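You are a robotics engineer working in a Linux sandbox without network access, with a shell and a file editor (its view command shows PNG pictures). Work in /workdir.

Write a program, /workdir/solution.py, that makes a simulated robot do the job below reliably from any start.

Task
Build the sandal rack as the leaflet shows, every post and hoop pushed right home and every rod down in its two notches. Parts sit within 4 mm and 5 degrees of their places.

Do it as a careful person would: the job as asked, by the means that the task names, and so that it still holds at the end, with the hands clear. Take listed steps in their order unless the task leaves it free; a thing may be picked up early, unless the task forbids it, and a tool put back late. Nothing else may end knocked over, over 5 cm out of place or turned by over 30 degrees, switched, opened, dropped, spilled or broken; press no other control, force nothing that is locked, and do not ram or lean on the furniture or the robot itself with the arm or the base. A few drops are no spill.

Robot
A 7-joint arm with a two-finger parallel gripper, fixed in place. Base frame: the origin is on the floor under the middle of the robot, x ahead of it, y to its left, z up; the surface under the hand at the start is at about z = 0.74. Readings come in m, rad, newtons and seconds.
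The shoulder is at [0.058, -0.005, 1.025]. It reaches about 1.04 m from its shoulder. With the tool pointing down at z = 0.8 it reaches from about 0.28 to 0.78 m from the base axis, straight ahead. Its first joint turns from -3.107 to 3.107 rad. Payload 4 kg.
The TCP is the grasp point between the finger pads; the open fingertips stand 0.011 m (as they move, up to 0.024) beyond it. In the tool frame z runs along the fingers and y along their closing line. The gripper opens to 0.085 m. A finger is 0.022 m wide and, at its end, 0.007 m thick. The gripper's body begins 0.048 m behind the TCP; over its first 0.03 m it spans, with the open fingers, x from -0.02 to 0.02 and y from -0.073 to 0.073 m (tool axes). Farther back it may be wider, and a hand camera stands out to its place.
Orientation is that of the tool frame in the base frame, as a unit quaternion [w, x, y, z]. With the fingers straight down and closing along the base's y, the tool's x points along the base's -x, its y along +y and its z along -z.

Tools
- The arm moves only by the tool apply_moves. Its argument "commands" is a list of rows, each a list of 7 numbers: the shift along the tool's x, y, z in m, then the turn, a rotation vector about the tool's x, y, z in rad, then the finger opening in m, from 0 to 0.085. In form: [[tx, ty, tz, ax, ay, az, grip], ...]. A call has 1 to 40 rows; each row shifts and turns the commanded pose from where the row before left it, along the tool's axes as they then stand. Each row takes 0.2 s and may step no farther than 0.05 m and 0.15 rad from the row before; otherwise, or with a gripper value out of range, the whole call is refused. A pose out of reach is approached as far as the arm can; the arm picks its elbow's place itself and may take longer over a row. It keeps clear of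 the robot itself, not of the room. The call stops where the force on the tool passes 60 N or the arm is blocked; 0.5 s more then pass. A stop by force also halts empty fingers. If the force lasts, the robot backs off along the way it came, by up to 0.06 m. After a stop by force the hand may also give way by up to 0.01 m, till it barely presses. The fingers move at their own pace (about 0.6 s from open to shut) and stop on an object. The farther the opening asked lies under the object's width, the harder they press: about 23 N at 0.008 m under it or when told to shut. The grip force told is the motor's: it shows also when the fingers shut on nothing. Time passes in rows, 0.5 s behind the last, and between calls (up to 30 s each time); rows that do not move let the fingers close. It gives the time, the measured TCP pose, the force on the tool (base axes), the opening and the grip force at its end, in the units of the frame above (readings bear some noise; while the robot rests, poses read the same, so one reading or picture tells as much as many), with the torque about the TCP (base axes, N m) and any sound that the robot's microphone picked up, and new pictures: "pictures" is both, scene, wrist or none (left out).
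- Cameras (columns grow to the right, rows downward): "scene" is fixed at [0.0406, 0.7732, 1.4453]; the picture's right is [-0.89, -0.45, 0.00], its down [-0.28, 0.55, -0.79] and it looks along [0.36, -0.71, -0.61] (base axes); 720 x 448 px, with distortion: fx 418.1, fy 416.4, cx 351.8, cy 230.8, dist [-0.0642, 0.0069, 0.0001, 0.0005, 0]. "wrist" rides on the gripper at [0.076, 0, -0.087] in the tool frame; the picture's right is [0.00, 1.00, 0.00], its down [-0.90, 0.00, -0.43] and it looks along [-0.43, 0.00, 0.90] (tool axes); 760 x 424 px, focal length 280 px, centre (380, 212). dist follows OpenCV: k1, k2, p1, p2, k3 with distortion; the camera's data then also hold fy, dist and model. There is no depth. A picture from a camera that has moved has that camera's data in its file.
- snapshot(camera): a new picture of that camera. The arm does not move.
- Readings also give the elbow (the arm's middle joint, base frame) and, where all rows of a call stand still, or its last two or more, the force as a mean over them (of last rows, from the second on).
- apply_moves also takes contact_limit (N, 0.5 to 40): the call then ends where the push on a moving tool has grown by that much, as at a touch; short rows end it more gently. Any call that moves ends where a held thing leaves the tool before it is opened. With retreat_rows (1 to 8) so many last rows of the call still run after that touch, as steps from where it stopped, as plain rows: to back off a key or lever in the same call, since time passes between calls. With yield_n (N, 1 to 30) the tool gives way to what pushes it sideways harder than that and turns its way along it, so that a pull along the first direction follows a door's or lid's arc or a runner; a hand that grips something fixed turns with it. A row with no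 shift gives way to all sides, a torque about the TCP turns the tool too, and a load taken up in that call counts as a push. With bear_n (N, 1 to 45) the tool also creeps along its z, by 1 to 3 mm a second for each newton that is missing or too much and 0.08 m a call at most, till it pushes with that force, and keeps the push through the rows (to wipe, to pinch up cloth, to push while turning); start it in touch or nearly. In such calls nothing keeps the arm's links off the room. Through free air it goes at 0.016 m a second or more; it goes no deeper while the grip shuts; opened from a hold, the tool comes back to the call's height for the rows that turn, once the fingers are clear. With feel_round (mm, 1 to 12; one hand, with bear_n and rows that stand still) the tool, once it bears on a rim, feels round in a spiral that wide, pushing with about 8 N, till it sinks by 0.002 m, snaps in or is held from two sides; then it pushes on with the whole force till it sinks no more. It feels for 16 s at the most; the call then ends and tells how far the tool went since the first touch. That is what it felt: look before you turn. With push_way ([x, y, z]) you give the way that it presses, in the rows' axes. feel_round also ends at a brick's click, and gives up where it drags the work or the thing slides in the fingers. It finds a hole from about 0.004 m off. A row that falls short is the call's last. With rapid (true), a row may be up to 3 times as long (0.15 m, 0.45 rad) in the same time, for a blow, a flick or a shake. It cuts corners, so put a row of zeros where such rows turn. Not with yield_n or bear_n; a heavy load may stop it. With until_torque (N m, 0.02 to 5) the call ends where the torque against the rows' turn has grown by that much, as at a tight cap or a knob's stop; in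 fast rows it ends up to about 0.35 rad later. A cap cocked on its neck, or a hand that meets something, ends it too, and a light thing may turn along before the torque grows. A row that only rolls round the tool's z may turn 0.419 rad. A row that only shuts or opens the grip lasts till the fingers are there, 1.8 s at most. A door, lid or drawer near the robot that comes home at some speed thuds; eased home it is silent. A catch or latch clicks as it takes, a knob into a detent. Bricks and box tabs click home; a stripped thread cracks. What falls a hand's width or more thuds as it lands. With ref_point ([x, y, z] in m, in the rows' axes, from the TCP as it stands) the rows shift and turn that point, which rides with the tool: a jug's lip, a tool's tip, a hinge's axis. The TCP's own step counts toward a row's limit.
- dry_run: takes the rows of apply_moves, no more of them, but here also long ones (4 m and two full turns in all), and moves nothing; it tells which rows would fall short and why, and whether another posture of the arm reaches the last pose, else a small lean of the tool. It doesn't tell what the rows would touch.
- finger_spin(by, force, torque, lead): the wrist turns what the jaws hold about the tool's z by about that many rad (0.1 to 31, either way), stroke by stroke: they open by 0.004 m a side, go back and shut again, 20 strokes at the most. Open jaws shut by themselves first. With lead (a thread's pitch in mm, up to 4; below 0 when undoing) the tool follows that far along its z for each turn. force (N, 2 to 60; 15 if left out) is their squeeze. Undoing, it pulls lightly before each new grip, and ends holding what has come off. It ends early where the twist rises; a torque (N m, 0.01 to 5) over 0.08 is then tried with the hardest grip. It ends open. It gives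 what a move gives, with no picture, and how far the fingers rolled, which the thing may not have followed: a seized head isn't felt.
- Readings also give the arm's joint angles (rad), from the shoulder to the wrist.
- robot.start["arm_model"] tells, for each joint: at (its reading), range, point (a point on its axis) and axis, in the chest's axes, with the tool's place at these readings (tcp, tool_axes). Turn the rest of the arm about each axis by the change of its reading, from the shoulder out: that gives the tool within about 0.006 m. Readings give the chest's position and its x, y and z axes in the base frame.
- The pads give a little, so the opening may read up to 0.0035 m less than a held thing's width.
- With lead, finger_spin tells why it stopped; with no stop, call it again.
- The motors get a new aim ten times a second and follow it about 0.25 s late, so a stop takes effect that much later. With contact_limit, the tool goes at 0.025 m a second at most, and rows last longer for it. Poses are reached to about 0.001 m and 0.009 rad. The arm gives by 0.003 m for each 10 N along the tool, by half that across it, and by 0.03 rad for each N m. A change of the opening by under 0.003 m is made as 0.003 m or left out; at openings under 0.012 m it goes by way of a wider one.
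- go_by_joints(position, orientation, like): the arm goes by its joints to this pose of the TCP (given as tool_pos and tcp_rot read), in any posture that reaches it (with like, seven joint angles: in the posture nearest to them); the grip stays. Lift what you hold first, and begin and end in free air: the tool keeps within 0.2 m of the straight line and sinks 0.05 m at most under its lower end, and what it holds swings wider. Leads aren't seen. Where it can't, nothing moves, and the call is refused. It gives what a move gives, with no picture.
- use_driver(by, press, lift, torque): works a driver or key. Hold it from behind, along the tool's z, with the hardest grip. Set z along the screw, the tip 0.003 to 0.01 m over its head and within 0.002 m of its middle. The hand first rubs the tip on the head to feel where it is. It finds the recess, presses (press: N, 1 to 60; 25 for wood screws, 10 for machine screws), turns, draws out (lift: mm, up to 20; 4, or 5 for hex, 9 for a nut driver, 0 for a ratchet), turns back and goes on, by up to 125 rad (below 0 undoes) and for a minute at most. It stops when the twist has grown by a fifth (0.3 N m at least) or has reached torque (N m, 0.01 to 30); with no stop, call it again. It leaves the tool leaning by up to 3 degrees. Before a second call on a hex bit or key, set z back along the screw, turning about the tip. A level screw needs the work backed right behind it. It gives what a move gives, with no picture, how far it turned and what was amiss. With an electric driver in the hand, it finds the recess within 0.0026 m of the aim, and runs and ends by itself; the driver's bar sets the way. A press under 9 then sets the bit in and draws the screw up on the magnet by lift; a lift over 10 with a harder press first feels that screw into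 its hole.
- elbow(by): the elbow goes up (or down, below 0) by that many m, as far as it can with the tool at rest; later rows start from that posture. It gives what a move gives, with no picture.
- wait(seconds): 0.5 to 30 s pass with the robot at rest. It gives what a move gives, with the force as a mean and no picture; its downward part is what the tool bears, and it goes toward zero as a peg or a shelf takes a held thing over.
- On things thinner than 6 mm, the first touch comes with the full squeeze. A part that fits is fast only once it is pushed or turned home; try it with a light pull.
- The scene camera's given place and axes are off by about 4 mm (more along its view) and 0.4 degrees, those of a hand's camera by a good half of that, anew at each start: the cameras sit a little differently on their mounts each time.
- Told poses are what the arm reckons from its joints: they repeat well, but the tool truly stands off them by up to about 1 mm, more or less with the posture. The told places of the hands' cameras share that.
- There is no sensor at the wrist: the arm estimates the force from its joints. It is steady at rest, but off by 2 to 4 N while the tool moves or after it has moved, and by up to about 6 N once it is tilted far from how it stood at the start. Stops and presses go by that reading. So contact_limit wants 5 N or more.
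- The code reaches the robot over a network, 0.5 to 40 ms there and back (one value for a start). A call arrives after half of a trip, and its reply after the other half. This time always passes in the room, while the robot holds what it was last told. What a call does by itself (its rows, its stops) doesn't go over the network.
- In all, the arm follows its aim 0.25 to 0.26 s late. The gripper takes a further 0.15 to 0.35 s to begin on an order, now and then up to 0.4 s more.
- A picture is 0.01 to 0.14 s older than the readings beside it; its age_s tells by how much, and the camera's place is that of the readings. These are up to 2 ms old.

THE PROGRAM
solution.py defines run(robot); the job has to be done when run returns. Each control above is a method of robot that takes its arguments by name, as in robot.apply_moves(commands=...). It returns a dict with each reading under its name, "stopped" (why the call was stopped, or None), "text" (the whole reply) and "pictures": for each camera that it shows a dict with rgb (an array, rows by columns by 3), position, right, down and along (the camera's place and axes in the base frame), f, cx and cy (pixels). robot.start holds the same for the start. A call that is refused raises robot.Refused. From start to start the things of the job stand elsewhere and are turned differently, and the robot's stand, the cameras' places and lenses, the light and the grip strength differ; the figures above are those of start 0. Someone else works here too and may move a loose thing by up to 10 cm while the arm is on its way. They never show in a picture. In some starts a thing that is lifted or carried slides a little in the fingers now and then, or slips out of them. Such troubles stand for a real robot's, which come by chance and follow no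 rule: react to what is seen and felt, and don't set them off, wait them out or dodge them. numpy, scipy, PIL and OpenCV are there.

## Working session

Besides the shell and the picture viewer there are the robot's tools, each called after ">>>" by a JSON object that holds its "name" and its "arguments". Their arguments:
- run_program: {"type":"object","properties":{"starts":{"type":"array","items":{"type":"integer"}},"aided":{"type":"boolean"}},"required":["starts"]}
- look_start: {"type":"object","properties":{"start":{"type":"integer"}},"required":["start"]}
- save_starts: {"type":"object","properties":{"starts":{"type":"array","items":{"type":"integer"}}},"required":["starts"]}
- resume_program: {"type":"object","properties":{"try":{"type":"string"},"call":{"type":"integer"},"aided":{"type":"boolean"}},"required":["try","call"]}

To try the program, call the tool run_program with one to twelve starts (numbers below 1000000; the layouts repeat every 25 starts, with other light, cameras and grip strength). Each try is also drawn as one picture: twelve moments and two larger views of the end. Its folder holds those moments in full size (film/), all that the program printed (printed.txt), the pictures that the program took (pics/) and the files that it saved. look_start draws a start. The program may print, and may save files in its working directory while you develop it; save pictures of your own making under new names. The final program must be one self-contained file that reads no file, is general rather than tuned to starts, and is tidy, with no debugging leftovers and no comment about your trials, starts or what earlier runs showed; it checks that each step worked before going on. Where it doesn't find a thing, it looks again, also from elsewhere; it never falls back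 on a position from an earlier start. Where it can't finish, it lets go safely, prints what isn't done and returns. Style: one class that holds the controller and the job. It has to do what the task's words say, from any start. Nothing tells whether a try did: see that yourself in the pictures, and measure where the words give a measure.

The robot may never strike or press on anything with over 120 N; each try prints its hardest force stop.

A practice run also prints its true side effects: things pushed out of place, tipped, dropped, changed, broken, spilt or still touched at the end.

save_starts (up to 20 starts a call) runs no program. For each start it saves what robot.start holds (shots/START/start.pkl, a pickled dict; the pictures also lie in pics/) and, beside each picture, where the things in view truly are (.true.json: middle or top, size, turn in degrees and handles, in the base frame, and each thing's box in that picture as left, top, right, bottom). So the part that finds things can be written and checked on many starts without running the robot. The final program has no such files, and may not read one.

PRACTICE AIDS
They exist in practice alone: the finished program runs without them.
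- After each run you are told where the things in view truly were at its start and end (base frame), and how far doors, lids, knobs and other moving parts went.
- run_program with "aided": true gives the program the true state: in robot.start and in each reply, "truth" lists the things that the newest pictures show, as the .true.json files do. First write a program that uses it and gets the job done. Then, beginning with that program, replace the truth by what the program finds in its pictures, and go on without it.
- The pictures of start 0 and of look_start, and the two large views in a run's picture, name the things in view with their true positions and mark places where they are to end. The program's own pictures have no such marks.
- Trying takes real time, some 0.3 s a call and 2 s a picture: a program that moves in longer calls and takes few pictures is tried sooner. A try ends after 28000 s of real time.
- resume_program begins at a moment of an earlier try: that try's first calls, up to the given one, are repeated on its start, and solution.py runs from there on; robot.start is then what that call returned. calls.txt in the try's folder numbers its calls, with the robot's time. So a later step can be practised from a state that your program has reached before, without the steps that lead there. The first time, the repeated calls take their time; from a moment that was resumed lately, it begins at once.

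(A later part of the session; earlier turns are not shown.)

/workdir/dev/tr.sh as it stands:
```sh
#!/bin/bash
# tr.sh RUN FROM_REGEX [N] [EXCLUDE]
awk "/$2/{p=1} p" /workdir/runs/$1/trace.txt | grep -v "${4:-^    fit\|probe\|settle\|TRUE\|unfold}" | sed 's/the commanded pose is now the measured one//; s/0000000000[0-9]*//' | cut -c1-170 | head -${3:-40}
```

>>> {"name": "run_program", "arguments": {"starts": [7,12,16,23,8,13,10,18], "aided": true}}

```text
start 7: the program ran to its end; ended at 1510 s after 448 calls; force stops 0; side effects: none; picture: runs/023_start7/film.png
truly, at the start (base frame, m): rack base middle [0.474, 0.02, 0.755], turned 1.0 degrees; short post middle [0.333, -0.345, 0.806], turned -90.0 degrees; short post middle [0.333, -0.395, 0.806], turned -90.0 degrees; short post middle [0.333, -0.445, 0.806], turned -90.0 degrees; short post middle [0.333, -0.495, 0.806], turned -90.0 degrees; side rail middle [0.422, -0.137, 0.762], turned 89.0 degrees; side rail middle [0.541, -0.344, 0.762], turned -69.0 degrees; shelf rod middle [0.278, 0.352, 0.749], turned -84.0 degrees; shelf rod middle [0.352, 0.39, 0.758], turned -96.0 degrees; shelf rod middle [0.408, 0.39, 0.758], turned -90.0 degrees; short post middle [0.387, -0.345, 0.806], turned -90.0 degrees; short post middle [0.387, -0.395, 0.806], turned -90.0 degrees; short post middle [0.387, -0.445, 0.806], turned -90.0 degrees; short post middle [0.387, -0.495, 0.806], turned -90.0 degrees; side rail middle [0.568, -0.451, 0.762], turned -96.0 degrees; side rail middle [0.635, -0.58, 0.762], turned -74.0 degrees
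truly, at the end (base frame, m): rack base middle [0.475, 0.021, 0.755], turned 1.0 degrees; short post middle [0.314, 0.104, 0.805], turned 0.0 degrees; short post middle [0.636, -0.063, 0.805], turned -44.0 degrees; short post middle [0.635, 0.107, 0.929], turned -22.0 degrees; short post middle [0.313, 0.104, 0.929], turned 23.0 degrees; side rail middle [0.315, 0.019, 0.867], turned -179.0 degrees; side rail middle [0.635, 0.023, 0.867], turned 1.0 degrees; shelf rod middle [0.474, 0.02, 0.884], turned -179.0 degrees; shelf rod middle [0.477, -0.029, 0.884], turned -179.0 degrees; shelf rod middle [0.475, 0.07, 0.884], turned -179.0 degrees; short post middle [0.316, -0.066, 0.805], turned -67.0 degrees; short post middle [0.634, 0.108, 0.805], turned 1.0 degrees; short post middle [0.637, -0.063, 0.929], turned -66.0 degrees; short post middle [0.316, -0.066, 0.929], turned -67.0 degrees; side rail middle [0.315, 0.019, 0.991], turned 1.0 degrees; side rail middle [0.636, 0.022, 0.991], turned 1.0 degrees
Setback: a rod slipped out of the fingers.
The rack is built.
filled 20 calls 448 views 209 real 1523 cpu 212 po0.2/-0.0 po0.2/-1.0 po0.1/-0.1 po0.1/-0.1 ra0.1/-0.5 ra0.2/-0.4 ro0.7/0.1 ro2.0/-0.9 ro0.7/0.1 po1.0/0.4 po0.1/-0.9 po0.4/-0.5 po0.5/-0.1 ra0.2/-0.4 ra0.1/-0.5 ro1.1/0.0 ro1.1/-0.9 ro0.5/-1.1 ho0.8/-0.1 ho1.0/-0.3

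start 12: the program ran to its end; ended at 2620 s after 669 calls; force stops 0; side effects: none; picture: runs/023_start12/film.png
truly, at the start (base frame, m): rack base middle [0.472, -0.082, 0.755], turned 177.0 degrees; short post middle [0.333, -0.395, 0.806], turned -90.0 degrees; short post middle [0.333, -0.445, 0.806], turned -90.0 degrees; short post middle [0.333, -0.495, 0.806], turned -90.0 degrees; short post middle [0.333, -0.545, 0.806], turned -90.0 degrees; side rail middle [0.427, -0.336, 0.762], turned -93.0 degrees; side rail middle [0.645, -0.532, 0.762], turned -87.0 degrees; shelf rod middle [0.266, 0.324, 0.749], turned -94.0 degrees; shelf rod middle [0.363, 0.34, 0.758], turned -90.0 degrees; shelf rod middle [0.408, 0.34, 0.758], turned -90.0 degrees; short post middle [0.387, -0.395, 0.806], turned -90.0 degrees; short post middle [0.387, -0.445, 0.806], turned -90.0 degrees; short post middle [0.387, -0.495, 0.806], turned -90.0 degrees; short post middle [0.387, -0.545, 0.806], turned -90.0 degrees; side rail middle [0.602, -0.432, 0.762], turned -116.0 degrees; side rail middle [0.712, -0.616, 0.762], turned 82.0 degrees
truly, at the end (base frame, m): rack base middle [0.471, -0.082, 0.755], turned 177.0 degrees; short post middle [0.635, -0.005, 0.805], turned -48.0 degrees; short post middle [0.628, -0.175, 0.929], turned -61.0 degrees; short post middle [0.315, 0.01, 0.929], turned -57.0 degrees; side rail middle [0.311, -0.075, 0.867], turned 178.0 degrees; side rail middle [0.631, -0.09, 0.991], turned 178.0 degrees; shelf rod middle [0.472, -0.033, 0.884], turned 177.0 degrees; shelf rod middle [0.469, -0.132, 0.884], turned 177.0 degrees; shelf rod middle [0.472, -0.083, 0.884], turned 178.0 degrees; short post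 middle [0.627, -0.174, 0.805], turned -13.0 degrees; short post middle [0.635, -0.005, 0.929], turned -70.0 degrees; short post middle [0.315, 0.01, 0.805], turned -48.0 degrees; side rail middle [0.631, -0.09, 0.867], turned 178.0 degrees; shelf rod middle [0.471, -0.083, 1.008], turned 178.0 degrees; shelf rod middle [0.474, -0.033, 1.008], turned 178.0 degrees; shelf rod middle [0.469, -0.132, 1.008], turned 177.0 degrees
Setback: a post slipped out of the fingers.
Setback: a rod slipped out of the fingers.
Setback: a rod is not where it was.
Setback: a post slipped out of the fingers.
Setback: a hoop slipped out of the fingers.
Setback: a hoop slipped out of the fingers.
The rack is built.
filled 20 calls 669 views 342 real 2769 cpu 628 po0.3/0.9 po0.3/0.6 po0.2/0.5 po0.2/0.9 ra0.2/0.3 ra0.3/0.2 ro0.6/-0.8 ro1.5/-0.5 ro2.6/0.6 po1.3/1.7 po1.3/0.8 po0.9/0.6 po0.9/1.2 ra0.4/-0.5 ra0.6/0.1 ro2.6/0.6 ro0.3/-1.1 ro1.8/-1.2 ho1.1/-0.6[2] ho0.8/0.4

start 16: the program ran to its end; ended at 1424 s after 375 calls; force stops 0; side effects: none; picture: runs/023_start16/film.png
truly, at the start (base frame, m): rack base middle [0.459, -0.028, 0.755], turned 7.0 degrees; short post middle [0.333, -0.345, 0.806], turned -90.0 degrees; short post middle [0.333, -0.395, 0.806], turned -90.0 degrees; side rail middle [0.481, -0.278, 0.762], turned 93.0 degrees; side rail middle [0.617, -0.369, 0.762], turned -103.0 degrees; shelf rod middle [0.292, 0.423, 0.754], turned -87.0 degrees; shelf rod middle [0.364, 0.39, 0.758], turned -90.0 degrees; shelf rod middle [0.409, 0.39, 0.758], turned -90.0 degrees; short post middle [0.387, -0.345, 0.806], turned -90.0 degrees; short post middle [0.387, -0.395, 0.806], turned -90.0 degrees; short post middle [0.387, -0.445,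 0.806], turned -90.0 degrees; side rail middle [0.63, -0.597, 0.762], turned 84.0 degrees; side rail middle [0.528, -0.495, 0.762], turned -72.0 degrees; shelf rod middle [0.454, 0.39, 0.758], turned -90.0 degrees; shelf rod middle [0.496, 0.39, 0.758], turned -90.0 degrees; shelf rod middle [0.544, 0.39, 0.758], turned -90.0 degrees
truly, at the end (base frame, m): rack base middle [0.458, -0.028, 0.755], turned 7.0 degrees; short post middle [0.607, 0.076, 0.805], turned -16.0 degrees; short post middle [0.627, -0.093, 0.929], turned -38.0 degrees; short post middle [0.309, -0.131, 0.929], turned -84.0 degrees; short post middle [0.309, -0.131, 0.805], turned -83.0 degrees; side rail middle [0.299, -0.047, 0.867], turned 7.0 degrees; side rail middle [0.617, -0.009, 0.867], turned -173.0 degrees; shelf rod middle [0.464, -0.077, 0.884], turned -173.0 degrees; shelf rod middle [0.451, 0.022, 0.884], turned -173.0 degrees; shelf rod middle [0.409, 0.39, 0.758], turned -90.0 degrees; short post middle [0.627, -0.093, 0.805], turned -61.0 degrees; short post middle [0.436, -0.397, 0.769], turned -123.0 degrees; short post middle [0.29, 0.038, 0.929], turned -16.0 degrees; short post middle [0.289, 0.038, 0.805], turned -23.0 degrees; side rail middle [0.63, -0.597, 0.762], turned 84.0 degrees; side rail middle [0.528, -0.495, 0.762], turned -72.0 degrees
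Setback: the arm fell short (stopped in row 4: the held thing left the tool; the commanded pose is now the measured one).
Setback: a rail slipped out of the fingers.
Setback: a post slipped out of the fingers.
Setback: no post lies where it can be taken.
Setback: no post lies where it can be taken.
filled 12 calls 375 views 210 real 1904 cpu 567 po0.2/-0.5 po0.5/0.4 po0.2/-0.0 po0.3/1.0 ra0.1/-0.2 ra0.1/-0.2 ro0.6/-0.3 ro1.4/0.1 ro1.1/-0.7 po0.6/0.5 po1.0/0.6 po0.5/0.0

start 23: the program ran to its end; ended at 1381 s after 500 calls; force stops 0; side effects: none; picture: runs/023_start23/film.png
truly, at the start (base frame, m): rack base middle [0.447, -0.04, 0.755], turned -177.0 degrees; short post middle [0.333, -0.445, 0.806], turned -90.0 degrees; short post middle [0.333, -0.495, 0.806], turned -90.0 degrees; side rail middle [0.546, -0.379, 0.762], turned 88.0 degrees; side rail middle [0.551, -0.585, 0.762], turned 74.0 degrees; shelf rod middle [0.318, 0.29, 0.758], turned -90.0 degrees; shelf rod middle [0.363, 0.29, 0.758], turned -90.0 degrees; shelf rod middle [0.408, 0.29, 0.758], turned -90.0 degrees; short post middle [0.387, -0.445, 0.806], turned -90.0 degrees; short post middle [0.387, -0.495, 0.806], turned -90.0 degrees; short post middle [0.387, -0.545, 0.806], turned -90.0 degrees; short post middle [0.387, -0.595, 0.806], turned -90.0 degrees; side rail middle [0.664, -0.714, 0.762], turned -117.0 degrees; shelf rod middle [0.453, 0.29, 0.758], turned -90.0 degrees; shelf rod middle [0.496, 0.29, 0.758], turned -90.0 degrees; shelf rod middle [0.543, 0.29, 0.758], turned -90.0 degrees
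truly, at the end (base frame, m): rack base middle [0.455, -0.055, 0.755], turned 179.0 degrees; short post middle [0.293, -0.136, 0.805], turned -58.0 degrees; short post middle [0.613, -0.143, 0.805], turned -92.0 degrees; side rail middle [0.295, -0.051, 0.867], turned -1.0 degrees; side rail middle [0.615, -0.058, 0.867], turned 179.0 degrees; shelf rod middle [0.457, -0.102, 0.825], turned 178.0 degrees; shelf rod middle [0.363, 0.29, 0.758], turned -90.0 degrees; shelf rod middle [0.408, 0.29, 0.758], turned -90.0 degrees; short post middle [0.617, 0.027, 0.805], turned -45.0 degrees; short post middle [0.296, 0.034, 0.805], turned 1.0 degrees; side rail middle [0.295, -0.626, 0.762], turned -179.0 degrees; side rail middle [0.664, -0.714, 0.762], turned -117.0 degrees; shelf rod middle [0.318, 0.291, 0.758], turned -90.0 degrees; shelf rod middle [0.496, 0.29, 0.758], turned 90.0 degrees; shelf rod middle [0.543, 0.29, 0.758], turned -90.0 degrees; end hoop middle [0.635, 0.3, 0.786], turned 0.0 degrees
Setback: a post slipped out of the fingers.
Setback: a rail slipped out of the fingers.
Setback: a rod is not where it was.
Setback: a rod is not where it was.
Setback: a rod slipped out of the fingers.
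Setback: a rod would not go in.
Setback: a rod would not go in.
filled 6 calls 500 views 213 real 1728 cpu 343 po0.3/1.2 po0.4/0.7 po0.3/0.8 po0.4/0.9 ra0.2/0.2 ra0.2/0.4

start 8: the program ran to its end; ended at 2432 s after 647 calls; force stops 0; side effects: none; picture: runs/023_start8/film.png
truly, at the start (base frame, m): rack base middle [0.468, -0.114, 0.755], turned -87.0 degrees; short post middle [0.283, -0.395, 0.806], turned -90.0 degrees; short post middle [0.283, -0.445, 0.806], turned -90.0 degrees; short post middle [0.283, -0.495, 0.806], turned -90.0 degrees; short post middle [0.283, -0.545, 0.806], turned -90.0 degrees; side rail middle [0.54, -0.343, 0.762], turned -88.0 degrees; side rail middle [0.546, -0.655, 0.762], turned -65.0 degrees; shelf rod middle [0.268, 0.34, 0.758], turned -90.0 degrees; shelf rod middle [0.313, 0.34, 0.758], turned -90.0 degrees; shelf rod middle [0.358, 0.34, 0.758], turned -90.0 degrees; short post middle [0.337, -0.395, 0.806], turned -90.0 degrees; short post middle [0.337, -0.445, 0.806], turned -90.0 degrees; short post middle [0.337, -0.495, 0.806], turned -90.0 degrees; short post middle [0.337, -0.545, 0.806], turned -90.0 degrees; side rail middle [0.547, -0.465, 0.762], turned 99.0 degrees; side rail middle [0.536, -0.547, 0.762], turned -105.0 degrees
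truly, at the end (base frame, m): rack base middle [0.467, -0.114, 0.755], turned -88.0 degrees; short post middle [0.389, -0.278, 0.929], turned -144.0 degrees; short post middle [0.389, -0.278, 0.805], turned -29.0 degrees; side rail middle [0.474, -0.274, 0.867], turned -87.0 degrees; side rail middle [0.474, -0.274, 0.991], turned 93.0 degrees; shelf rod middle [0.467, -0.117, 1.008], turned 93.0 degrees; shelf rod middle [0.518, -0.114, 1.008], turned 93.0 degrees; shelf rod middle [0.517, -0.112, 0.884], turned 92.0 degrees; short post middle [0.559, -0.27, 0.929], turned -65.0 degrees; short post middle [0.545, 0.048, 0.929], turned -65.0 degrees; short post middle [0.559, -0.271, 0.805], turned -65.0 degrees; side rail middle [0.46, 0.045, 0.867], turned 93.0 degrees; side rail middle [0.46, 0.044, 0.991], turned -87.0 degrees; shelf rod middle [0.416, -0.118, 0.884], turned 93.0 degrees; shelf rod middle [0.467, -0.116, 0.884], turned 93.0 degrees; shelf rod middle [0.417, -0.117, 1.008], turned 93.0 degrees
Setback: a rod slipped out of the fingers.
Setback: a rod slipped out of the fingers.
Setback: a post slipped out of the fingers.
Setback: a post is not where it was.
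Setback: the fingers did not get round a rail.
Setback: a rail sat askew in the fingers.
Setback: a rail slipped out of the fingers.
Setback: a rail slipped out of the fingers.
The rack is built.
filled 20 calls 647 views 342 real 2680 cpu 622 po0.2/0.8 po0.9/1.8 po0.9/1.3 po0.3/0.7 ra0.8/-0.0 ra0.6/0.2 ro2.7/2.2 ro3.8/1.6 ro2.6/3.3 po0.2/0.7 po0.7/-0.5 po0.8/-0.3 po0.6/0.4 ra0.7/-0.2 ra1.4/0.7 ro1.6/1.1 ro3.9/1.6 ro0.6/0.6 ho1.3/-2.2 ho1.0/3.8 ho0.4/1.6

start 13: the program ran to its end; ended at 1593 s after 382 calls; force stops 0; side effects: sr rod1 on the floor; picture: runs/023_start13/film.png
truly, at the start (base frame, m): rack base middle [0.502, -0.068, 0.755], turned -87.0 degrees; short post middle [0.333, -0.395, 0.806], turned -90.0 degrees; short post middle [0.333, -0.445, 0.806], turned -90.0 degrees; short post middle [0.333, -0.495, 0.806], turned -90.0 degrees; short post middle [0.333, -0.545, 0.806], turned -90.0 degrees; side rail middle [0.62, -0.322, 0.762], turned -87.0 degrees; side rail middle [0.643, -0.422, 0.762], turned -103.0 degrees; shelf rod middle [0.278, 0.319, 0.749], turned -86.0 degrees; shelf rod middle [0.363, 0.34, 0.758], turned -90.0 degrees; shelf rod middle [0.408, 0.34, 0.758], turned -90.0 degrees; short post middle [0.387, -0.395, 0.806], turned -90.0 degrees; short post middle [0.387, -0.445, 0.806], turned -90.0 degrees; short post middle [0.387, -0.495, 0.806], turned -90.0 degrees; short post middle [0.387, -0.545, 0.806], turned -90.0 degrees; side rail middle [0.722, -0.616, 0.762], turned 108.0 degrees; side rail middle [0.53, -0.513, 0.762], turned -76.0 degrees
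truly, at the end (base frame, m): rack base middle [0.5, -0.066, 0.755], turned -87.0 degrees; short post middle [0.407, 0.089, 0.805], turned -64.0 degrees; short post middle [0.577, 0.098, 0.805], turned -42.0 degrees; short post middle [0.578, 0.099, 0.929], turned -19.0 degrees; side rail middle [0.508, -0.226, 0.867], turned -87.0 degrees; side rail middle [0.493, 0.094, 0.867], turned -87.0 degrees; shelf rod middle [0.501, -0.066, 0.884], turned 93.0 degrees; shelf rod middle [-0.196, 0.337, 0.009], turned 4.0 degrees; shelf rod middle [0.45, -0.068, 0.884], turned 93.0 degrees; short post middle [0.697, -0.46, 0.748], turned -50.0 degrees; short post middle [0.593, -0.222, 0.929], turned -20.0 degrees; short post middle [0.424, -0.231, 0.929], turned -110.0 degrees; short post middle [0.423, -0.23, 0.805], turned -65.0 degrees; side rail middle [0.722, -0.616, 0.762], turned 108.0 degrees; side rail middle [0.53, -0.513, 0.762], turned -76.0 degrees; shelf rod middle [0.453, 0.34, 0.758], turned -90.0 degrees
Setback: a rod slipped out of the fingers.
Setback: a post slipped out of the fingers.
Setback: no post lies where it can be taken.
Setback: no post lies where it can be taken.
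Setback: a post is not where it was.
filled 12 calls 382 views 233 real 2793 cpu 1233 po0.2/-1.3 po0.4/1.1 po0.8/1.3 po0.1/-0.1 ra0.3/0.1 ra0.1/-0.4 ro1.3/0.2 ro0.9/0.1 ro1.9/-0.3 po0.1/0.0 po0.9/0.2 po0.6/0.4

start 10: the program ran to its end; ended at 4693 s after 1553 calls; force stops 0; side effects: none; picture: runs/023_start10/film.png
truly, at the start (base frame, m): rack base middle [0.49, -0.077, 0.755], turned -101.0 degrees; short post middle [0.383, -0.395, 0.806], turned -90.0 degrees; short post middle [0.383, -0.445, 0.806], turned -90.0 degrees; short post middle [0.383, -0.495, 0.806], turned -90.0 degrees; short post middle [0.383, -0.545, 0.806], turned -90.0 degrees; side rail middle [0.591, -0.317, 0.762], turned -92.0 degrees; side rail middle [0.591, -0.388, 0.762], turned -91.0 degrees; shelf rod middle [0.369, 0.34, 0.758], turned -90.0 degrees; shelf rod middle [0.414, 0.34, 0.758], turned -90.0 degrees; shelf rod middle [0.459, 0.34, 0.758], turned -90.0 degrees; short post middle [0.437, -0.395, 0.806], turned -90.0 degrees; short post middle [0.437, -0.445, 0.806], turned -90.0 degrees; short post middle [0.437, -0.495, 0.806], turned -90.0 degrees; short post middle [0.437, -0.545, 0.806], turned -90.0 degrees; side rail middle [0.625, -0.467, 0.762], turned -85.0 degrees; side rail middle [0.553, -0.602, 0.762], turned -139.0 degrees
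truly, at the end (base frame, m): rack base middle [0.491, -0.073, 0.755], turned -101.0 degrees; short post middle [0.542, -0.247, 0.805], turned -78.0 degrees; short post middle [0.383, -0.445, 0.806], turned -90.0 degrees; short post middle [0.383, -0.495, 0.806], turned -90.0 degrees; short post middle [0.606, 0.067, 0.805], turned -33.0 degrees; side rail middle [0.459, -0.23, 0.867], turned -101.0 degrees; side rail middle [0.523, 0.084, 0.867], turned -102.0 degrees; shelf rod middle [0.49, -0.075, 0.884], turned -101.0 degrees; shelf rod middle [0.453, -0.076, 0.826], turned -107.0 degrees; shelf rod middle [0.459, 0.34, 0.758], turned -90.0 degrees; short post middle [0.376, -0.213, 0.805], turned -35.0 degrees; short post middle [0.437, -0.445, 0.806], turned -90.0 degrees; short post middle [0.437, -0.495, 0.806], turned -90.0 degrees; short post middle [0.439, 0.1, 0.805], turned -12.0 degrees; side rail middle [0.625, -0.467, 0.762], turned -85.0 degrees; side rail middle [0.553, -0.602, 0.762], turned -139.0 degrees
Setback: a rail slipped out of the fingers.
Setback: a rod slipped out of the fingers.
filled 7 calls 1553 views 675 real 3750 cpu 500 po0.4/-0.3 po0.1/-0.1 po0.3/-0.3 po0.3/-0.1 ra0.4/0.2 ra0.3/0.0 ro0.7/-0.7 ro1.0/-0.9 ro1.3/-0.7 ro1.2/-0.5 ro2.5/-0.5 ro0.9/-0.6 ro1.1/-0.8 ro1.4/-0.5 ro1.0/-0.8 ro1.0/-1.0 ro1.4/-0.6 ro1.5/-0.8 ro0.9/-1.1 ro1.1/-1.0 ro1.6/-0.4 ro1.5/-0.6 ro1.2/-0.5 ro1.7/-0.5 ro1.0/-0.3 ro1.6/-0.9 ro1.4/0.7 ro1.3/-0.7 ro0.9/-0.9 ro1.1/-0.5 ro1.3/-1.1 ro0.8/-0.8 ro1.4/-0.4 ro0.8/-0.5 ro1.2/-0.7 ro2.6/1.9 ro0.8/-0.7 ro1.5/-0.6 ro2.4/-0.3 ro1.6/-0.7 ro1.0/-0.5 ro1.4/2.5

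start 18: the program ran to its end; ended at 6419 s after 1601 calls; force stops 0; side effects: sr rod3 on the floor; picture: runs/023_start18/film.png
truly, at the start (base frame, m): rack base middle [0.471, 0.026, 0.755], turned -79.0 degrees; short post middle [0.333, -0.295, 0.806], turned -90.0 degrees; short post middle [0.333, -0.345, 0.806], turned -90.0 degrees; short post middle [0.333, -0.395, 0.806], turned -90.0 degrees; short post middle [0.333, -0.445, 0.806], turned -90.0 degrees; side rail middle [0.507, -0.221, 0.762], turned -96.0 degrees; side rail middle [0.72, -0.284, 0.762], turned 89.0 degrees; shelf rod middle [0.272, 0.406, 0.749], turned -95.0 degrees; shelf rod middle [0.364, 0.44, 0.758], turned -90.0 degrees; shelf rod middle [0.409, 0.44, 0.758], turned -90.0 degrees; short post middle [0.387, -0.295, 0.806], turned -90.0 degrees; short post middle [0.387, -0.345, 0.806], turned -90.0 degrees; short post middle [0.387, -0.395, 0.806], turned -90.0 degrees; short post middle [0.387, -0.445, 0.806], turned -90.0 degrees; side rail middle [0.607, -0.433, 0.762], turned -31.0 degrees; side rail middle [0.399, -0.522, 0.762], turned -75.0 degrees
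truly, at the end (base frame, m): rack base middle [0.471, 0.026, 0.755], turned -79.0 degrees; short post middle [0.418, -0.146, 0.805], turned -102.0 degrees; short post middle [0.358, 0.165, 0.929], turned 10.0 degrees; side rail middle [0.501, -0.127, 0.867], turned -79.0 degrees; side rail middle [0.441, 0.182, 0.867], turned 101.0 degrees; shelf rod middle [0.521, 0.038, 0.884], turned 101.0 degrees; shelf rod middle [0.471, 0.027, 0.884], turned 101.0 degrees; shelf rod middle [0.422, 0.018, 0.884], turned 101.0 degrees; short post middle [0.525, 0.199, 0.805], turned 11.0 degrees; short post middle [0.358, 0.167, 0.805], turned 44.0 degrees; short post middle [0.417, -0.141, 0.929], turned -12.0 degrees; short post middle [0.525, 0.197, 0.929], turned 123.0 degrees; side rail middle [0.442, 0.181, 0.991], turned -79.0 degrees; side rail middle [0.5, -0.122, 0.991], turned -79.0 degrees; shelf rod middle [0.17, 0.246, 0.037], turned -80.0 degrees; shelf rod middle [0.469, 0.036, 1.008], turned 101.0 degrees
Setback: a post slipped out of the fingers.
Setback: a rail slipped out of the fingers.
Setback: a post slipped out of the fingers.
Setback: a rod slipped out of the fingers.
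Setback: a rod slipped out of the fingers.
filled 16 calls 1601 views 723 real 5840 cpu 1373 po0.1/0.2 po0.3/0.7 po0.3/0.6 po0.6/1.2 ra0.3/0.4 ra0.5/-0.2 ro2.8/0.7 ro1.5/1.2 ro0.7/-0.1 po0.2/1.0 po0.9/1.0 ro3.1/1.1 ro0.6/1.8 po0.3/1.2 po0.4/0.5 ra0.4/0.6 ra0.4/-0.1 ro1.0/1.8 ro0.8/0.4 ro2.9/4.3 ro3.4/-0.1 ro3.4/3.4 ro3.1/4.2 ro3.0/3.8 ro2.9/3.0 ro2.8/1.7 ro3.3/3.7 ro5.0/-1.0 ro2.2/4.6 ro2.6/4.0 ro4.0/3.2 ro3.7/4.4 ro5.7/-0.5 ro2.3/4.2 ro4.3/5.1 ro0.6/-0.6[1] ro4.3/4.0 ro4.8/4.1 ro5.3/4.7 ro4.9/3.7 ro2.8/2.6 ro7.9/4.0 ro8.6/3.9
```

```bash
cd /workdir; echo == 10; dev/tr.sh 023_start10 "DROP 7" 26; echo == 23; dev/tr.sh 023_start23 "SLOT 6" 60 "^    fit\|probe\|settle\|TRUE\|unfold\|peck.*False"
```

```text
== 10
== 23
SLOT 6 rod call 161 view 93 t 592.4
    plan [543.9 291.3 756.6] g 0  0.012 cost 0.9 tilt 0 [ 0.   0.8 -1. ]
PRINT Setback: a rod is not where it was.
SLOT 6 rod call 171 view 102 t 628.6
    plan [364.  290.9 758.9] g 0.5  0.012 cost 1.3 tilt 0 [-0.   0.5 -0.8]
PRINT Setback: a rod is not where it was.
SLOT 6 rod call 184 view 111 t 675.2
    plan [408.8 290.  758.8] g 0.5  0.012 cost 1.9 tilt 0 [-0.   0.6  2.3]
PRINT Setback: a rod is not where it was.
SLOT 6 rod call 197 view 120 t 724.7
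    plan [318.6 291.4 757.5] g 0.7  0.012 cost 2.5 tilt 17 [-0.5  0.6 -0. ]
  DROP 6 23 24 [543.7 -81.9 961.5]
PRINT Setback: a rod slipped out of the fingers.
  look_at [543.7 -82.  961.5] 1.0
  find rod 1 [] views 123
SLOT 6 rod call 220 view 135 t 809.4
    plan [453.5 289.9 757.1] g 0.5  0.012 cost 2.7 tilt 0 [ 0.   0.7 -0.9]
  rim [0.0, -0.0, -1.3, -0.0, -0.0, -0.0]
  rim [0.0, -0.0, 0.2, 0.0, 0.0, 0.0]
PRINT Setback: a rod would not go in.
  find rod 1 [] views 148
  look_at [318.2 291.6 756.7] 0.97
  laid [318.4 291.9 758.5] [0.01, -0.0, 1.0] [([0.363, 0.29, 0.758], 11), ([0.408, 0.29, 0.758], 11), ([0.318, 0.291, 0.758], 11)]
SLOT 6 rod call 307 view 163 t 1022.4
    plan [496.5 291.2 756.7] g 0  0.012 cost 2.1 tilt 0 [0.  0.7 2.2]
  rim [0.0, 0.0, -2.1, -0.0, 0.0, 0.0]
  rim [-0.0, 0.0, 0.8, 0.0, 0.0, 0.0]
PRINT Setback: a rod would not go in.
  find rod 1 [] views 176
  look_at [498.4 291.1 756.7] 0.97
  laid [498.4 292.  758.4] [0.0, 0.0, 1.0] [([0.408, 0.29, 0.758], 11), ([0.498, 0.292, 0.758], 11), ([0.543, 0.29, 0.758], 11)]
SLOT 6 rod call 403 view 192 t 1213.0
    plan [498.4 292.  758.4] g 0.5  0.012 cost 2.3 tilt 12 [-0.3  0.5 -0.7]
  rim [-0.0, -0.0, -0.1, 0.0, -0.0, -0.0]
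  rim [-0.0, 0.0, 0.5, 0.0, -0.0, -0.0]
PRINT Setback: a rod would not go in.
  look_at [498.1 291.7 757. ] 0.97
  laid [496.8 290.9 758.5] [0.01, -0.21, 0.98] [([0.408, 0.29, 0.758], 11), ([0.496, 0.29, 0.758], 11), ([0.543, 0.29, 0.758], 11)]
PRINT Not done: a rod of step 4.
PRINT Not done: a rod of step 4.
PRINT Not done: a rod of step 4.
PRINT Not done: a post of step 5.
PRINT Not done: a post of step 5.
PRINT Not done: a post of step 5.
PRINT Not done: a post of step 5.
PRINT Not done: a rail of step 6.
PRINT Not done: a rail of step 6.
PRINT Not done: a rod of step 7.
PRINT Not done: a rod of step 7.
PRINT Not done: a rod of step 7.
PRINT Not done: a hoop of step 8.
PRINT Not done: a hoop of step 8.
PRINT filled 6 calls 500 views 213 real 1728 cpu 343 po0.3/1.2 po0.4/0.7 po0.3/0.8 po0.4/0.9 ra0.2/0.2 ra0.2/0.4
```

```bash
cd /workdir; echo == 16; dev/tr.sh 023_start16 "a post slipped" 30; grep -B6 "fell short" runs/023_start16/trace.txt | cut -c1-200; echo == 13; grep -A5 "DROP" runs/023_start13/trace.txt | grep -v " fit" | cut -c1-150; grep "find\|noplan" runs/023_start13/trace.txt | tail -n +6 | cut -c1-100 | head -20; echo == 18; dev/tr.sh 023_start18 "a rod slipped" 40
```

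```text
== 16
PRINT Setback: a post slipped out of the fingers.
  look_at [ 387.4 -395.1 1046.1] 0.98
  find post 1 [] views 118
SLOT 11 post call 253 view 130 t 824.3
    plan [ 333.4 -394.3  805.8] g 0  0.016 cost 0.0 tilt 1 [0.  0.8 0.2]
  peck [0. 0. 0.] [-0.8] True
  inspect [0.5 0. ]
SLOT 12 post call 268 view 137 t 901.5
PRINT Setback: no post lies where it can be taken.
  look_at [ 285.3 -100.2  749.3] 1.1
  find post 1 [] views 137
SLOT 12 post call 280 view 149 t 947.3
PRINT Setback: no post lies where it can be taken.
  look_at [ 591.6 -594.4  749.2] 0.98
  find post 1 [] views 149
SLOT 12 post call 298 view 161 t 1045.1
PRINT Setback: no post lies where it can be taken.
  look_at [911.3 276.5 805.7] 1.0
  find post 1 [] views 161
SLOT 12 post call 318 view 173 t 1140.5
PRINT Setback: no post lies where it can be taken.
  look_at [719.  199.4 748.3] 1.01
  find post 1 [] views 173
SLOT 12 post call 338 view 185 t 1237.4
PRINT Setback: no post lies where it can be taken.
  look_at [619.  349.7 748.6] 0.98
  find post 1 [] views 185
SLOT 12 post call 358 view 197 t 1339.3
PRINT Setback: no post lies where it can be taken.
  look_at [596.1  62.8 950.2] 1.1
    fit 55 rail [43] [-0.3, -0.1, 0.0, 0.3, 0.1, 0.4] 0.68 136
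    probe 86 30 left [ 0.3  0.4 -0.1] z 821.2 F [-0.8, -1.3, -2.8]  gap 0.026
    fit 56 rail [44] [0.0, 0.3, -0.0, 1.6, 0.0, 0.0] 0.59 66
    fit 57 base [45, 46] [0.1, 0.1, 0.0, 0.0, 0.0, -0.1] 0.85 462
    SOUND 89 ['heard: thud']
    STOP 89 stopped in row 4: the held thing left the tool; the commanded pose is now the measured one [ 0.1  0.   0.3  2.2 -0.   0.9 -1.3] [0.3238, -0.0436, 0.9477] [-2.0, 0.1, -1.4] 0.0152
PRINT Setback: the arm fell short (stopped in row 4: the held thing left the tool; the commanded pose is now the measured one).
== 13
  DROP 8 9 36 [430.4 254.6 988.7]
PRINT Setback: a rod slipped out of the fingers.
--
  DROP 9 7 16 [ 467.6 -308.4 1042.1]
PRINT Setback: a post slipped out of the fingers.
  find rod 1 [] views 78
  find post 1 [[334, -494, 807, 0.76, 340.0]] views 78
  find rod 1 [] views 107
  find post 1 [[697, -458, 749, 0.6, 65.0]] views 107
    noplan [[697.0, -458.0, 749.0]]
    noplan [[697.0, -458.0, 749.0]]
  find rod 1 [] views 146
  find post 1 [[698, -457, 750, 0.63, 97.0]] views 146
    noplan [[698.0, -457.0, 750.0]]
    noplan [[698.0, -457.0, 750.0]]
  find rod 1 [] views 162
    noplan [[696.0, -459.0, 750.0]]
    noplan [[696.0, -459.0, 750.0]]
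  find rod 1 [] views 174
    noplan [[696.0, -458.0, 750.0]]
    noplan [[696.0, -458.0, 750.0]]
  find rod 1 [] views 186
    noplan [[698.0, -457.0, 749.0]]
    noplan [[698.0, -457.0, 749.0]]
  find rod 1 [] views 198
== 18
PRINT Setback: a rod slipped out of the fingers.
  look_at [575.  488.4 761.9] 0.98
  find rod 2 [[601, 479, 750, 0.91, 785.0], [452, 282, 767, 0.62, 223.0]] views 234
SLOT 15 rod call 490 view 246 t 1741.5
    plan [451.8 282.4 766.6] g 0  0.012 cost 0.6 tilt 13 [-0.4  0.6  0.6]
  peck [0. 0. 0.] [-0.6  1.3] True
  inspect [1.  1.8]
SLOT 16 rod call 510 view 253 t 1826.7
    plan [498.1 439.5 757.3] g 0  0.012 cost 0.4 tilt 0 [-0.   1.  -0.8]
  peck [0. 0. 0.] [0.7 0.9] True
  inspect [0.8 0.4]
SLOT 17 rod call 528 view 260 t 1884.1
    noplan [[601.0, 479.0, 750.0]]
    plan [600.5 478.7 749.8] g 8.9 RELAY 0.012 cost 19.1 tilt 24 [0.6 0.7 1.5]
    plan [ 521.5   35.9 1008.4] g 0 RELAY 0.012 cost 5.4 tilt 0 [-0.   1.3  1.5]
    STOP 533 stopped in row 4: the held thing left the tool;  [ 0.3  0.4  0.3  1.3 -0.1  1.5 -1.1] [0.5171, 0.0801, 1.0827] [-2.4, -3.0, 0.5] 0.0
PRINT Setback: a rod slipped out of the fingers.
  look_at [ 517.1   80.1 1082.7] 1.13
  find rod 1 [[519, 57, 1021, 0.77, 529.0]] views 263
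SLOT 15 rod call 545 view 275 t 1965.2
    plan [ 519.2   57.5 1020.5] g 0  0.012 cost 0.5 tilt 0 [-0.   1.3  1.4]
  peck [0. 0. 0.] [ 1.1 -0.5] True
  inspect [2.9 4.3]
SLOT 17 rod call 564 view 282 t 2031.6
    noplan [[601.0, 478.0, 750.0]]
    plan [600.5 478.5 749.6] g 8.9 RELAY 0.012 cost 18.9 tilt 24 [0.6 0.7 1.5]
    plan [ 522.2   38.5 1011. ] g 0 RELAY 0.012 cost 5.4 tilt 1 [-0.   1.3  1.5]
  look_at [318.3 439.2 757.6] 0.97
  laid [318.5 437.9 757.3] [0.0, -0.0, 1.0] []
SLOT 15 rod call 583 view 291 t 2138.4
    plan [318.5 437.9 757.3] g 0  0.012 cost 0.4 tilt 0 [ 0.   0.7 -0.5]
  peck [0. 0. 0.] [-0.4 -1.1] True
  inspect [ 3.4 -0.1]
SLOT 17 rod call 601 view 298 t 2197.0
    noplan [[601.0, 478.0, 750.0]]
    plan [600.5 478.5 749.6] g 8.9 RELAY 0.012 cost 18.9 tilt 24 [0.6 0.7 1.5]
    plan [ 521.7   39.6 1007.8] g 0 RELAY 0.012 cost 5.6 tilt 0 [-0.   1.3  1.5]
  look_at [318.4 439.1 758.5] 0.97
  laid [317.5 438.5 757. ] [0.0, -0.0, 1.0] []
SLOT 15 rod call 622 view 307 t 2304.6
```

```bash
cd /workdir; for r in runs/01[1-9]* runs/02*; do [ -f $r/trace.txt ] || continue; awk -v r=${r#runs/} '/DROP/{d=NR} /^SLOT/{s=$2" "$3; c=$5} /held thing left/&&/STOP/{n=split($0,a,"["); print r, s, "+" $2-c, $6, a[3]}' $r/trace.txt; done | column -c 200; grep -B3 "rod is not where" runs/023_start23/trace.txt runs/023_start12/trace.txt | grep "fit\|plan" | cut -c1-150; grep -B2 "post is not where" runs/023_start8/trace.txt | cut -c1-150; dev/tr.sh 023_start10 "a rod slipped" 22
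```

```text
runs/023_start23/trace.txt-    plan [543.9 291.3 756.6] g 0  0.012 cost 0.9 tilt 0 [ 0.   0.8 -1. ]
runs/023_start23/trace.txt-    fit 118 rod [93] [2.0, -0.1, -0.0, -0.2, 0.0, -4.7] 0.28 -59
runs/023_start23/trace.txt-    plan [364.  290.9 758.9] g 0.5  0.012 cost 1.3 tilt 0 [-0.   0.5 -0.8]
runs/023_start23/trace.txt-    fit 136 rod [102] [2.7, 0.3, -0.4, 2.2, -0.1, -12.7] 0.44 -14
runs/023_start23/trace.txt-    plan [408.8 290.  758.8] g 0.5  0.012 cost 1.9 tilt 0 [-0.   0.6  2.3]
runs/023_start23/trace.txt-    fit 154 rod [111] [0.0, 0.3, 0.0, 0.5, 0.0, 1.1] 0.43 -18
runs/023_start12/trace.txt-    plan [442.6 183.  768.7] g 1.2  0.012 cost 3.3 tilt 25 [-0.6  0.8  0.5]
runs/023_start12/trace.txt-    fit 144 rod [115] [0.1, -0.2, 0.2, -0.6, 0.5, -0.0] 0.15 -107
    probe 269 10 left [-0.1  0.3 -0.1] z 838.1 F [0.7, 1.8, -0.5]  gap 0.0363
    fit 181 post [146] [-2.8, -0.7, -0.1, 1.4, 0.0, -5.2] 0.34 -56
PRINT Setback: a post is not where it was.
PRINT Setback: a rod slipped out of the fingers.
  look_at [505.1  58.6 959.9] 1.01
  find rod 1 [[458, -83, 826, 0.7, 443.0]] views 103
SLOT 8 rod call 209 view 115 t 706.0
    noplan [[458.0, -83.0, 826.0]]
    plan [458.2 -82.9 826.3] g 0.2  0.012 cost 1.1 tilt 12 [ 0.3  0.7 -1.9]
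    noplan [[491.0, -74.0, 885.0]]
    plan [539.7 -83.7 884.7] g 0 RELAY 0.012 cost 6.0 tilt 0 [-0.   1.  -1.5]
  look_at [368.6 340.4 757.7] 0.97
  laid [368.9 340.  757.2] [-0.0, -0.0, 1.0] [([0.459, 0.34, 0.758], 11)]
SLOT 6 rod call 229 view 125 t 798.2
    noplan [[458.0, -83.0, 826.0]]
    plan [458.2 -82.9 826.3] g 0.2  0.012 cost 1.1 tilt 12 [0.3 0.7 1.3]
    noplan [[491.0, -74.0, 885.0]]
    noplan [[458.0, -83.0, 826.0]]
    plan [368.9 340.  757.2] g 0  0.012 cost 0.4 tilt 0 [-0.   0.6 -0.7]
  peck [0. 0. 0.] [-2.  -0.5] True
  inspect [ 1.3 -0.7]
SLOT 8 rod call 249 view 132 t 851.2
    noplan [[458.0, -83.0, 826.0]]
    plan [458.2 -82.9 826.3] g 0.2  0.012 cost 1.1 tilt 12 [ 0.3  0.7 -1.9]
    noplan [[491.0, -74.0, 885.0]]bash: column: command not found
```

```bash
cd /workdir; for r in runs/01[1-9]* runs/02*; do [ -f $r/trace.txt ] || continue; awk -v r=${r#runs/} '/DROP/{d=NR} /^SLOT/{s=$2" "$3; c=$5} /held thing left/&&/STOP/{n=split($0,a,"["); gsub(/\].*/,"",a[3]); sub(/_start/,"_",r); print r, s, "+" $2-c, $6, a[3]}' $r/trace.txt; done | paste - - ; cd dev; python3 lg.py 023_start23 f118 f136 v132 v133 023_start16 v127 v128 c=2
```

```text
011_0 8 rod +4 8: 0.4085, 0.2918, 0.7984	013_0 6 rod +6 6: 0.3753, 0.2785, 0.9531
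014_16 3 post +6 20: 0.5735, 0.0166, 1.0148	018_11 2 post +126 9: 0.5076, 0.0459, 1.1603
018_12 4 rail +5 9: 0.5968, -0.4303, 0.821	018_12 14 rail +7 5: 0.6927, -0.614, 0.9495
018_6 3 post +6 16: 0.4539, -0.089, 1.0168	018_6 4 rail +5 10: 0.558, -0.4273, 0.8209
018_6 11 post +6 15: 0.5278, -0.2891, 1.1377	019_0 2 post +6 25: 0.5836, 0.02, 1.0174
019_0 6 rod +7 7: 0.4339, 0.2581, 0.9539	019_0 16 rod +6 6: 0.3935, 0.2768, 0.9641
019_11 8 rod +6 8: 0.4374, 0.1878, 0.9638	019_11 16 rod +6 14: 0.394, 0.2515, 1.1076
019_12 2 post +6 24: 0.507, -0.0599, 1.0164	019_19 13 rail +6 4: 0.3432, -0.6877, 0.9422
019_19 16 rod +6 17: 0.4245, 0.2618, 1.0932	022_20 15 rod +6 5: 0.4031, 0.3891, 0.9408
022_20 19 hoop +5 8: 0.6033, -0.4784, 0.8013	022_24 6 rod +6 9: 0.2825, 0.4266, 0.8025
022_24 14 rail +7 7: 0.4566, -0.587, 0.8006	022_8 12 post +6 11: 0.4657, -0.5259, 1.0686
022_8 12 post +8 6: 0.2817, -0.2763, 1.0352	022_9 2 post +6 20: 0.5598, -0.0881, 1.0159
022_9 2 post +8 22: 0.4751, -0.175, 0.9884	023_12 19 hoop +6 7: 0.5113, -0.3645, 1.0113
023_12 19 hoop +6 6: 0.5721, -0.3992, 0.9659	023_16 4 rail +8 4: 0.3238, -0.0436, 0.9477
023_18 5 rail +6 13: 0.4928, -0.1885, 0.9728	023_18 17 rod +5 4: 0.5171, 0.0801, 1.0827
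023_18 15 rod +6 8: 0.3172, 0.4381, 1.051	023_18 15 rod +6 6: 0.3159, 0.4386, 0.9739
023_18 15 rod +5 8: 0.3166, 0.4388, 0.7988	023_18 17 rod +4 9: 0.5209, 0.0397, 1.0567
023_18 15 rod +6 5: 0.3181, 0.4371, 0.9334	023_18 17 rod +6 6: 0.3195, 0.4378, 0.9805
023_8 7 rod +6 6: 0.3273, 0.3444, 0.963	023_8 14 rail +6 9: 0.4207, -0.558, 0.8088
```

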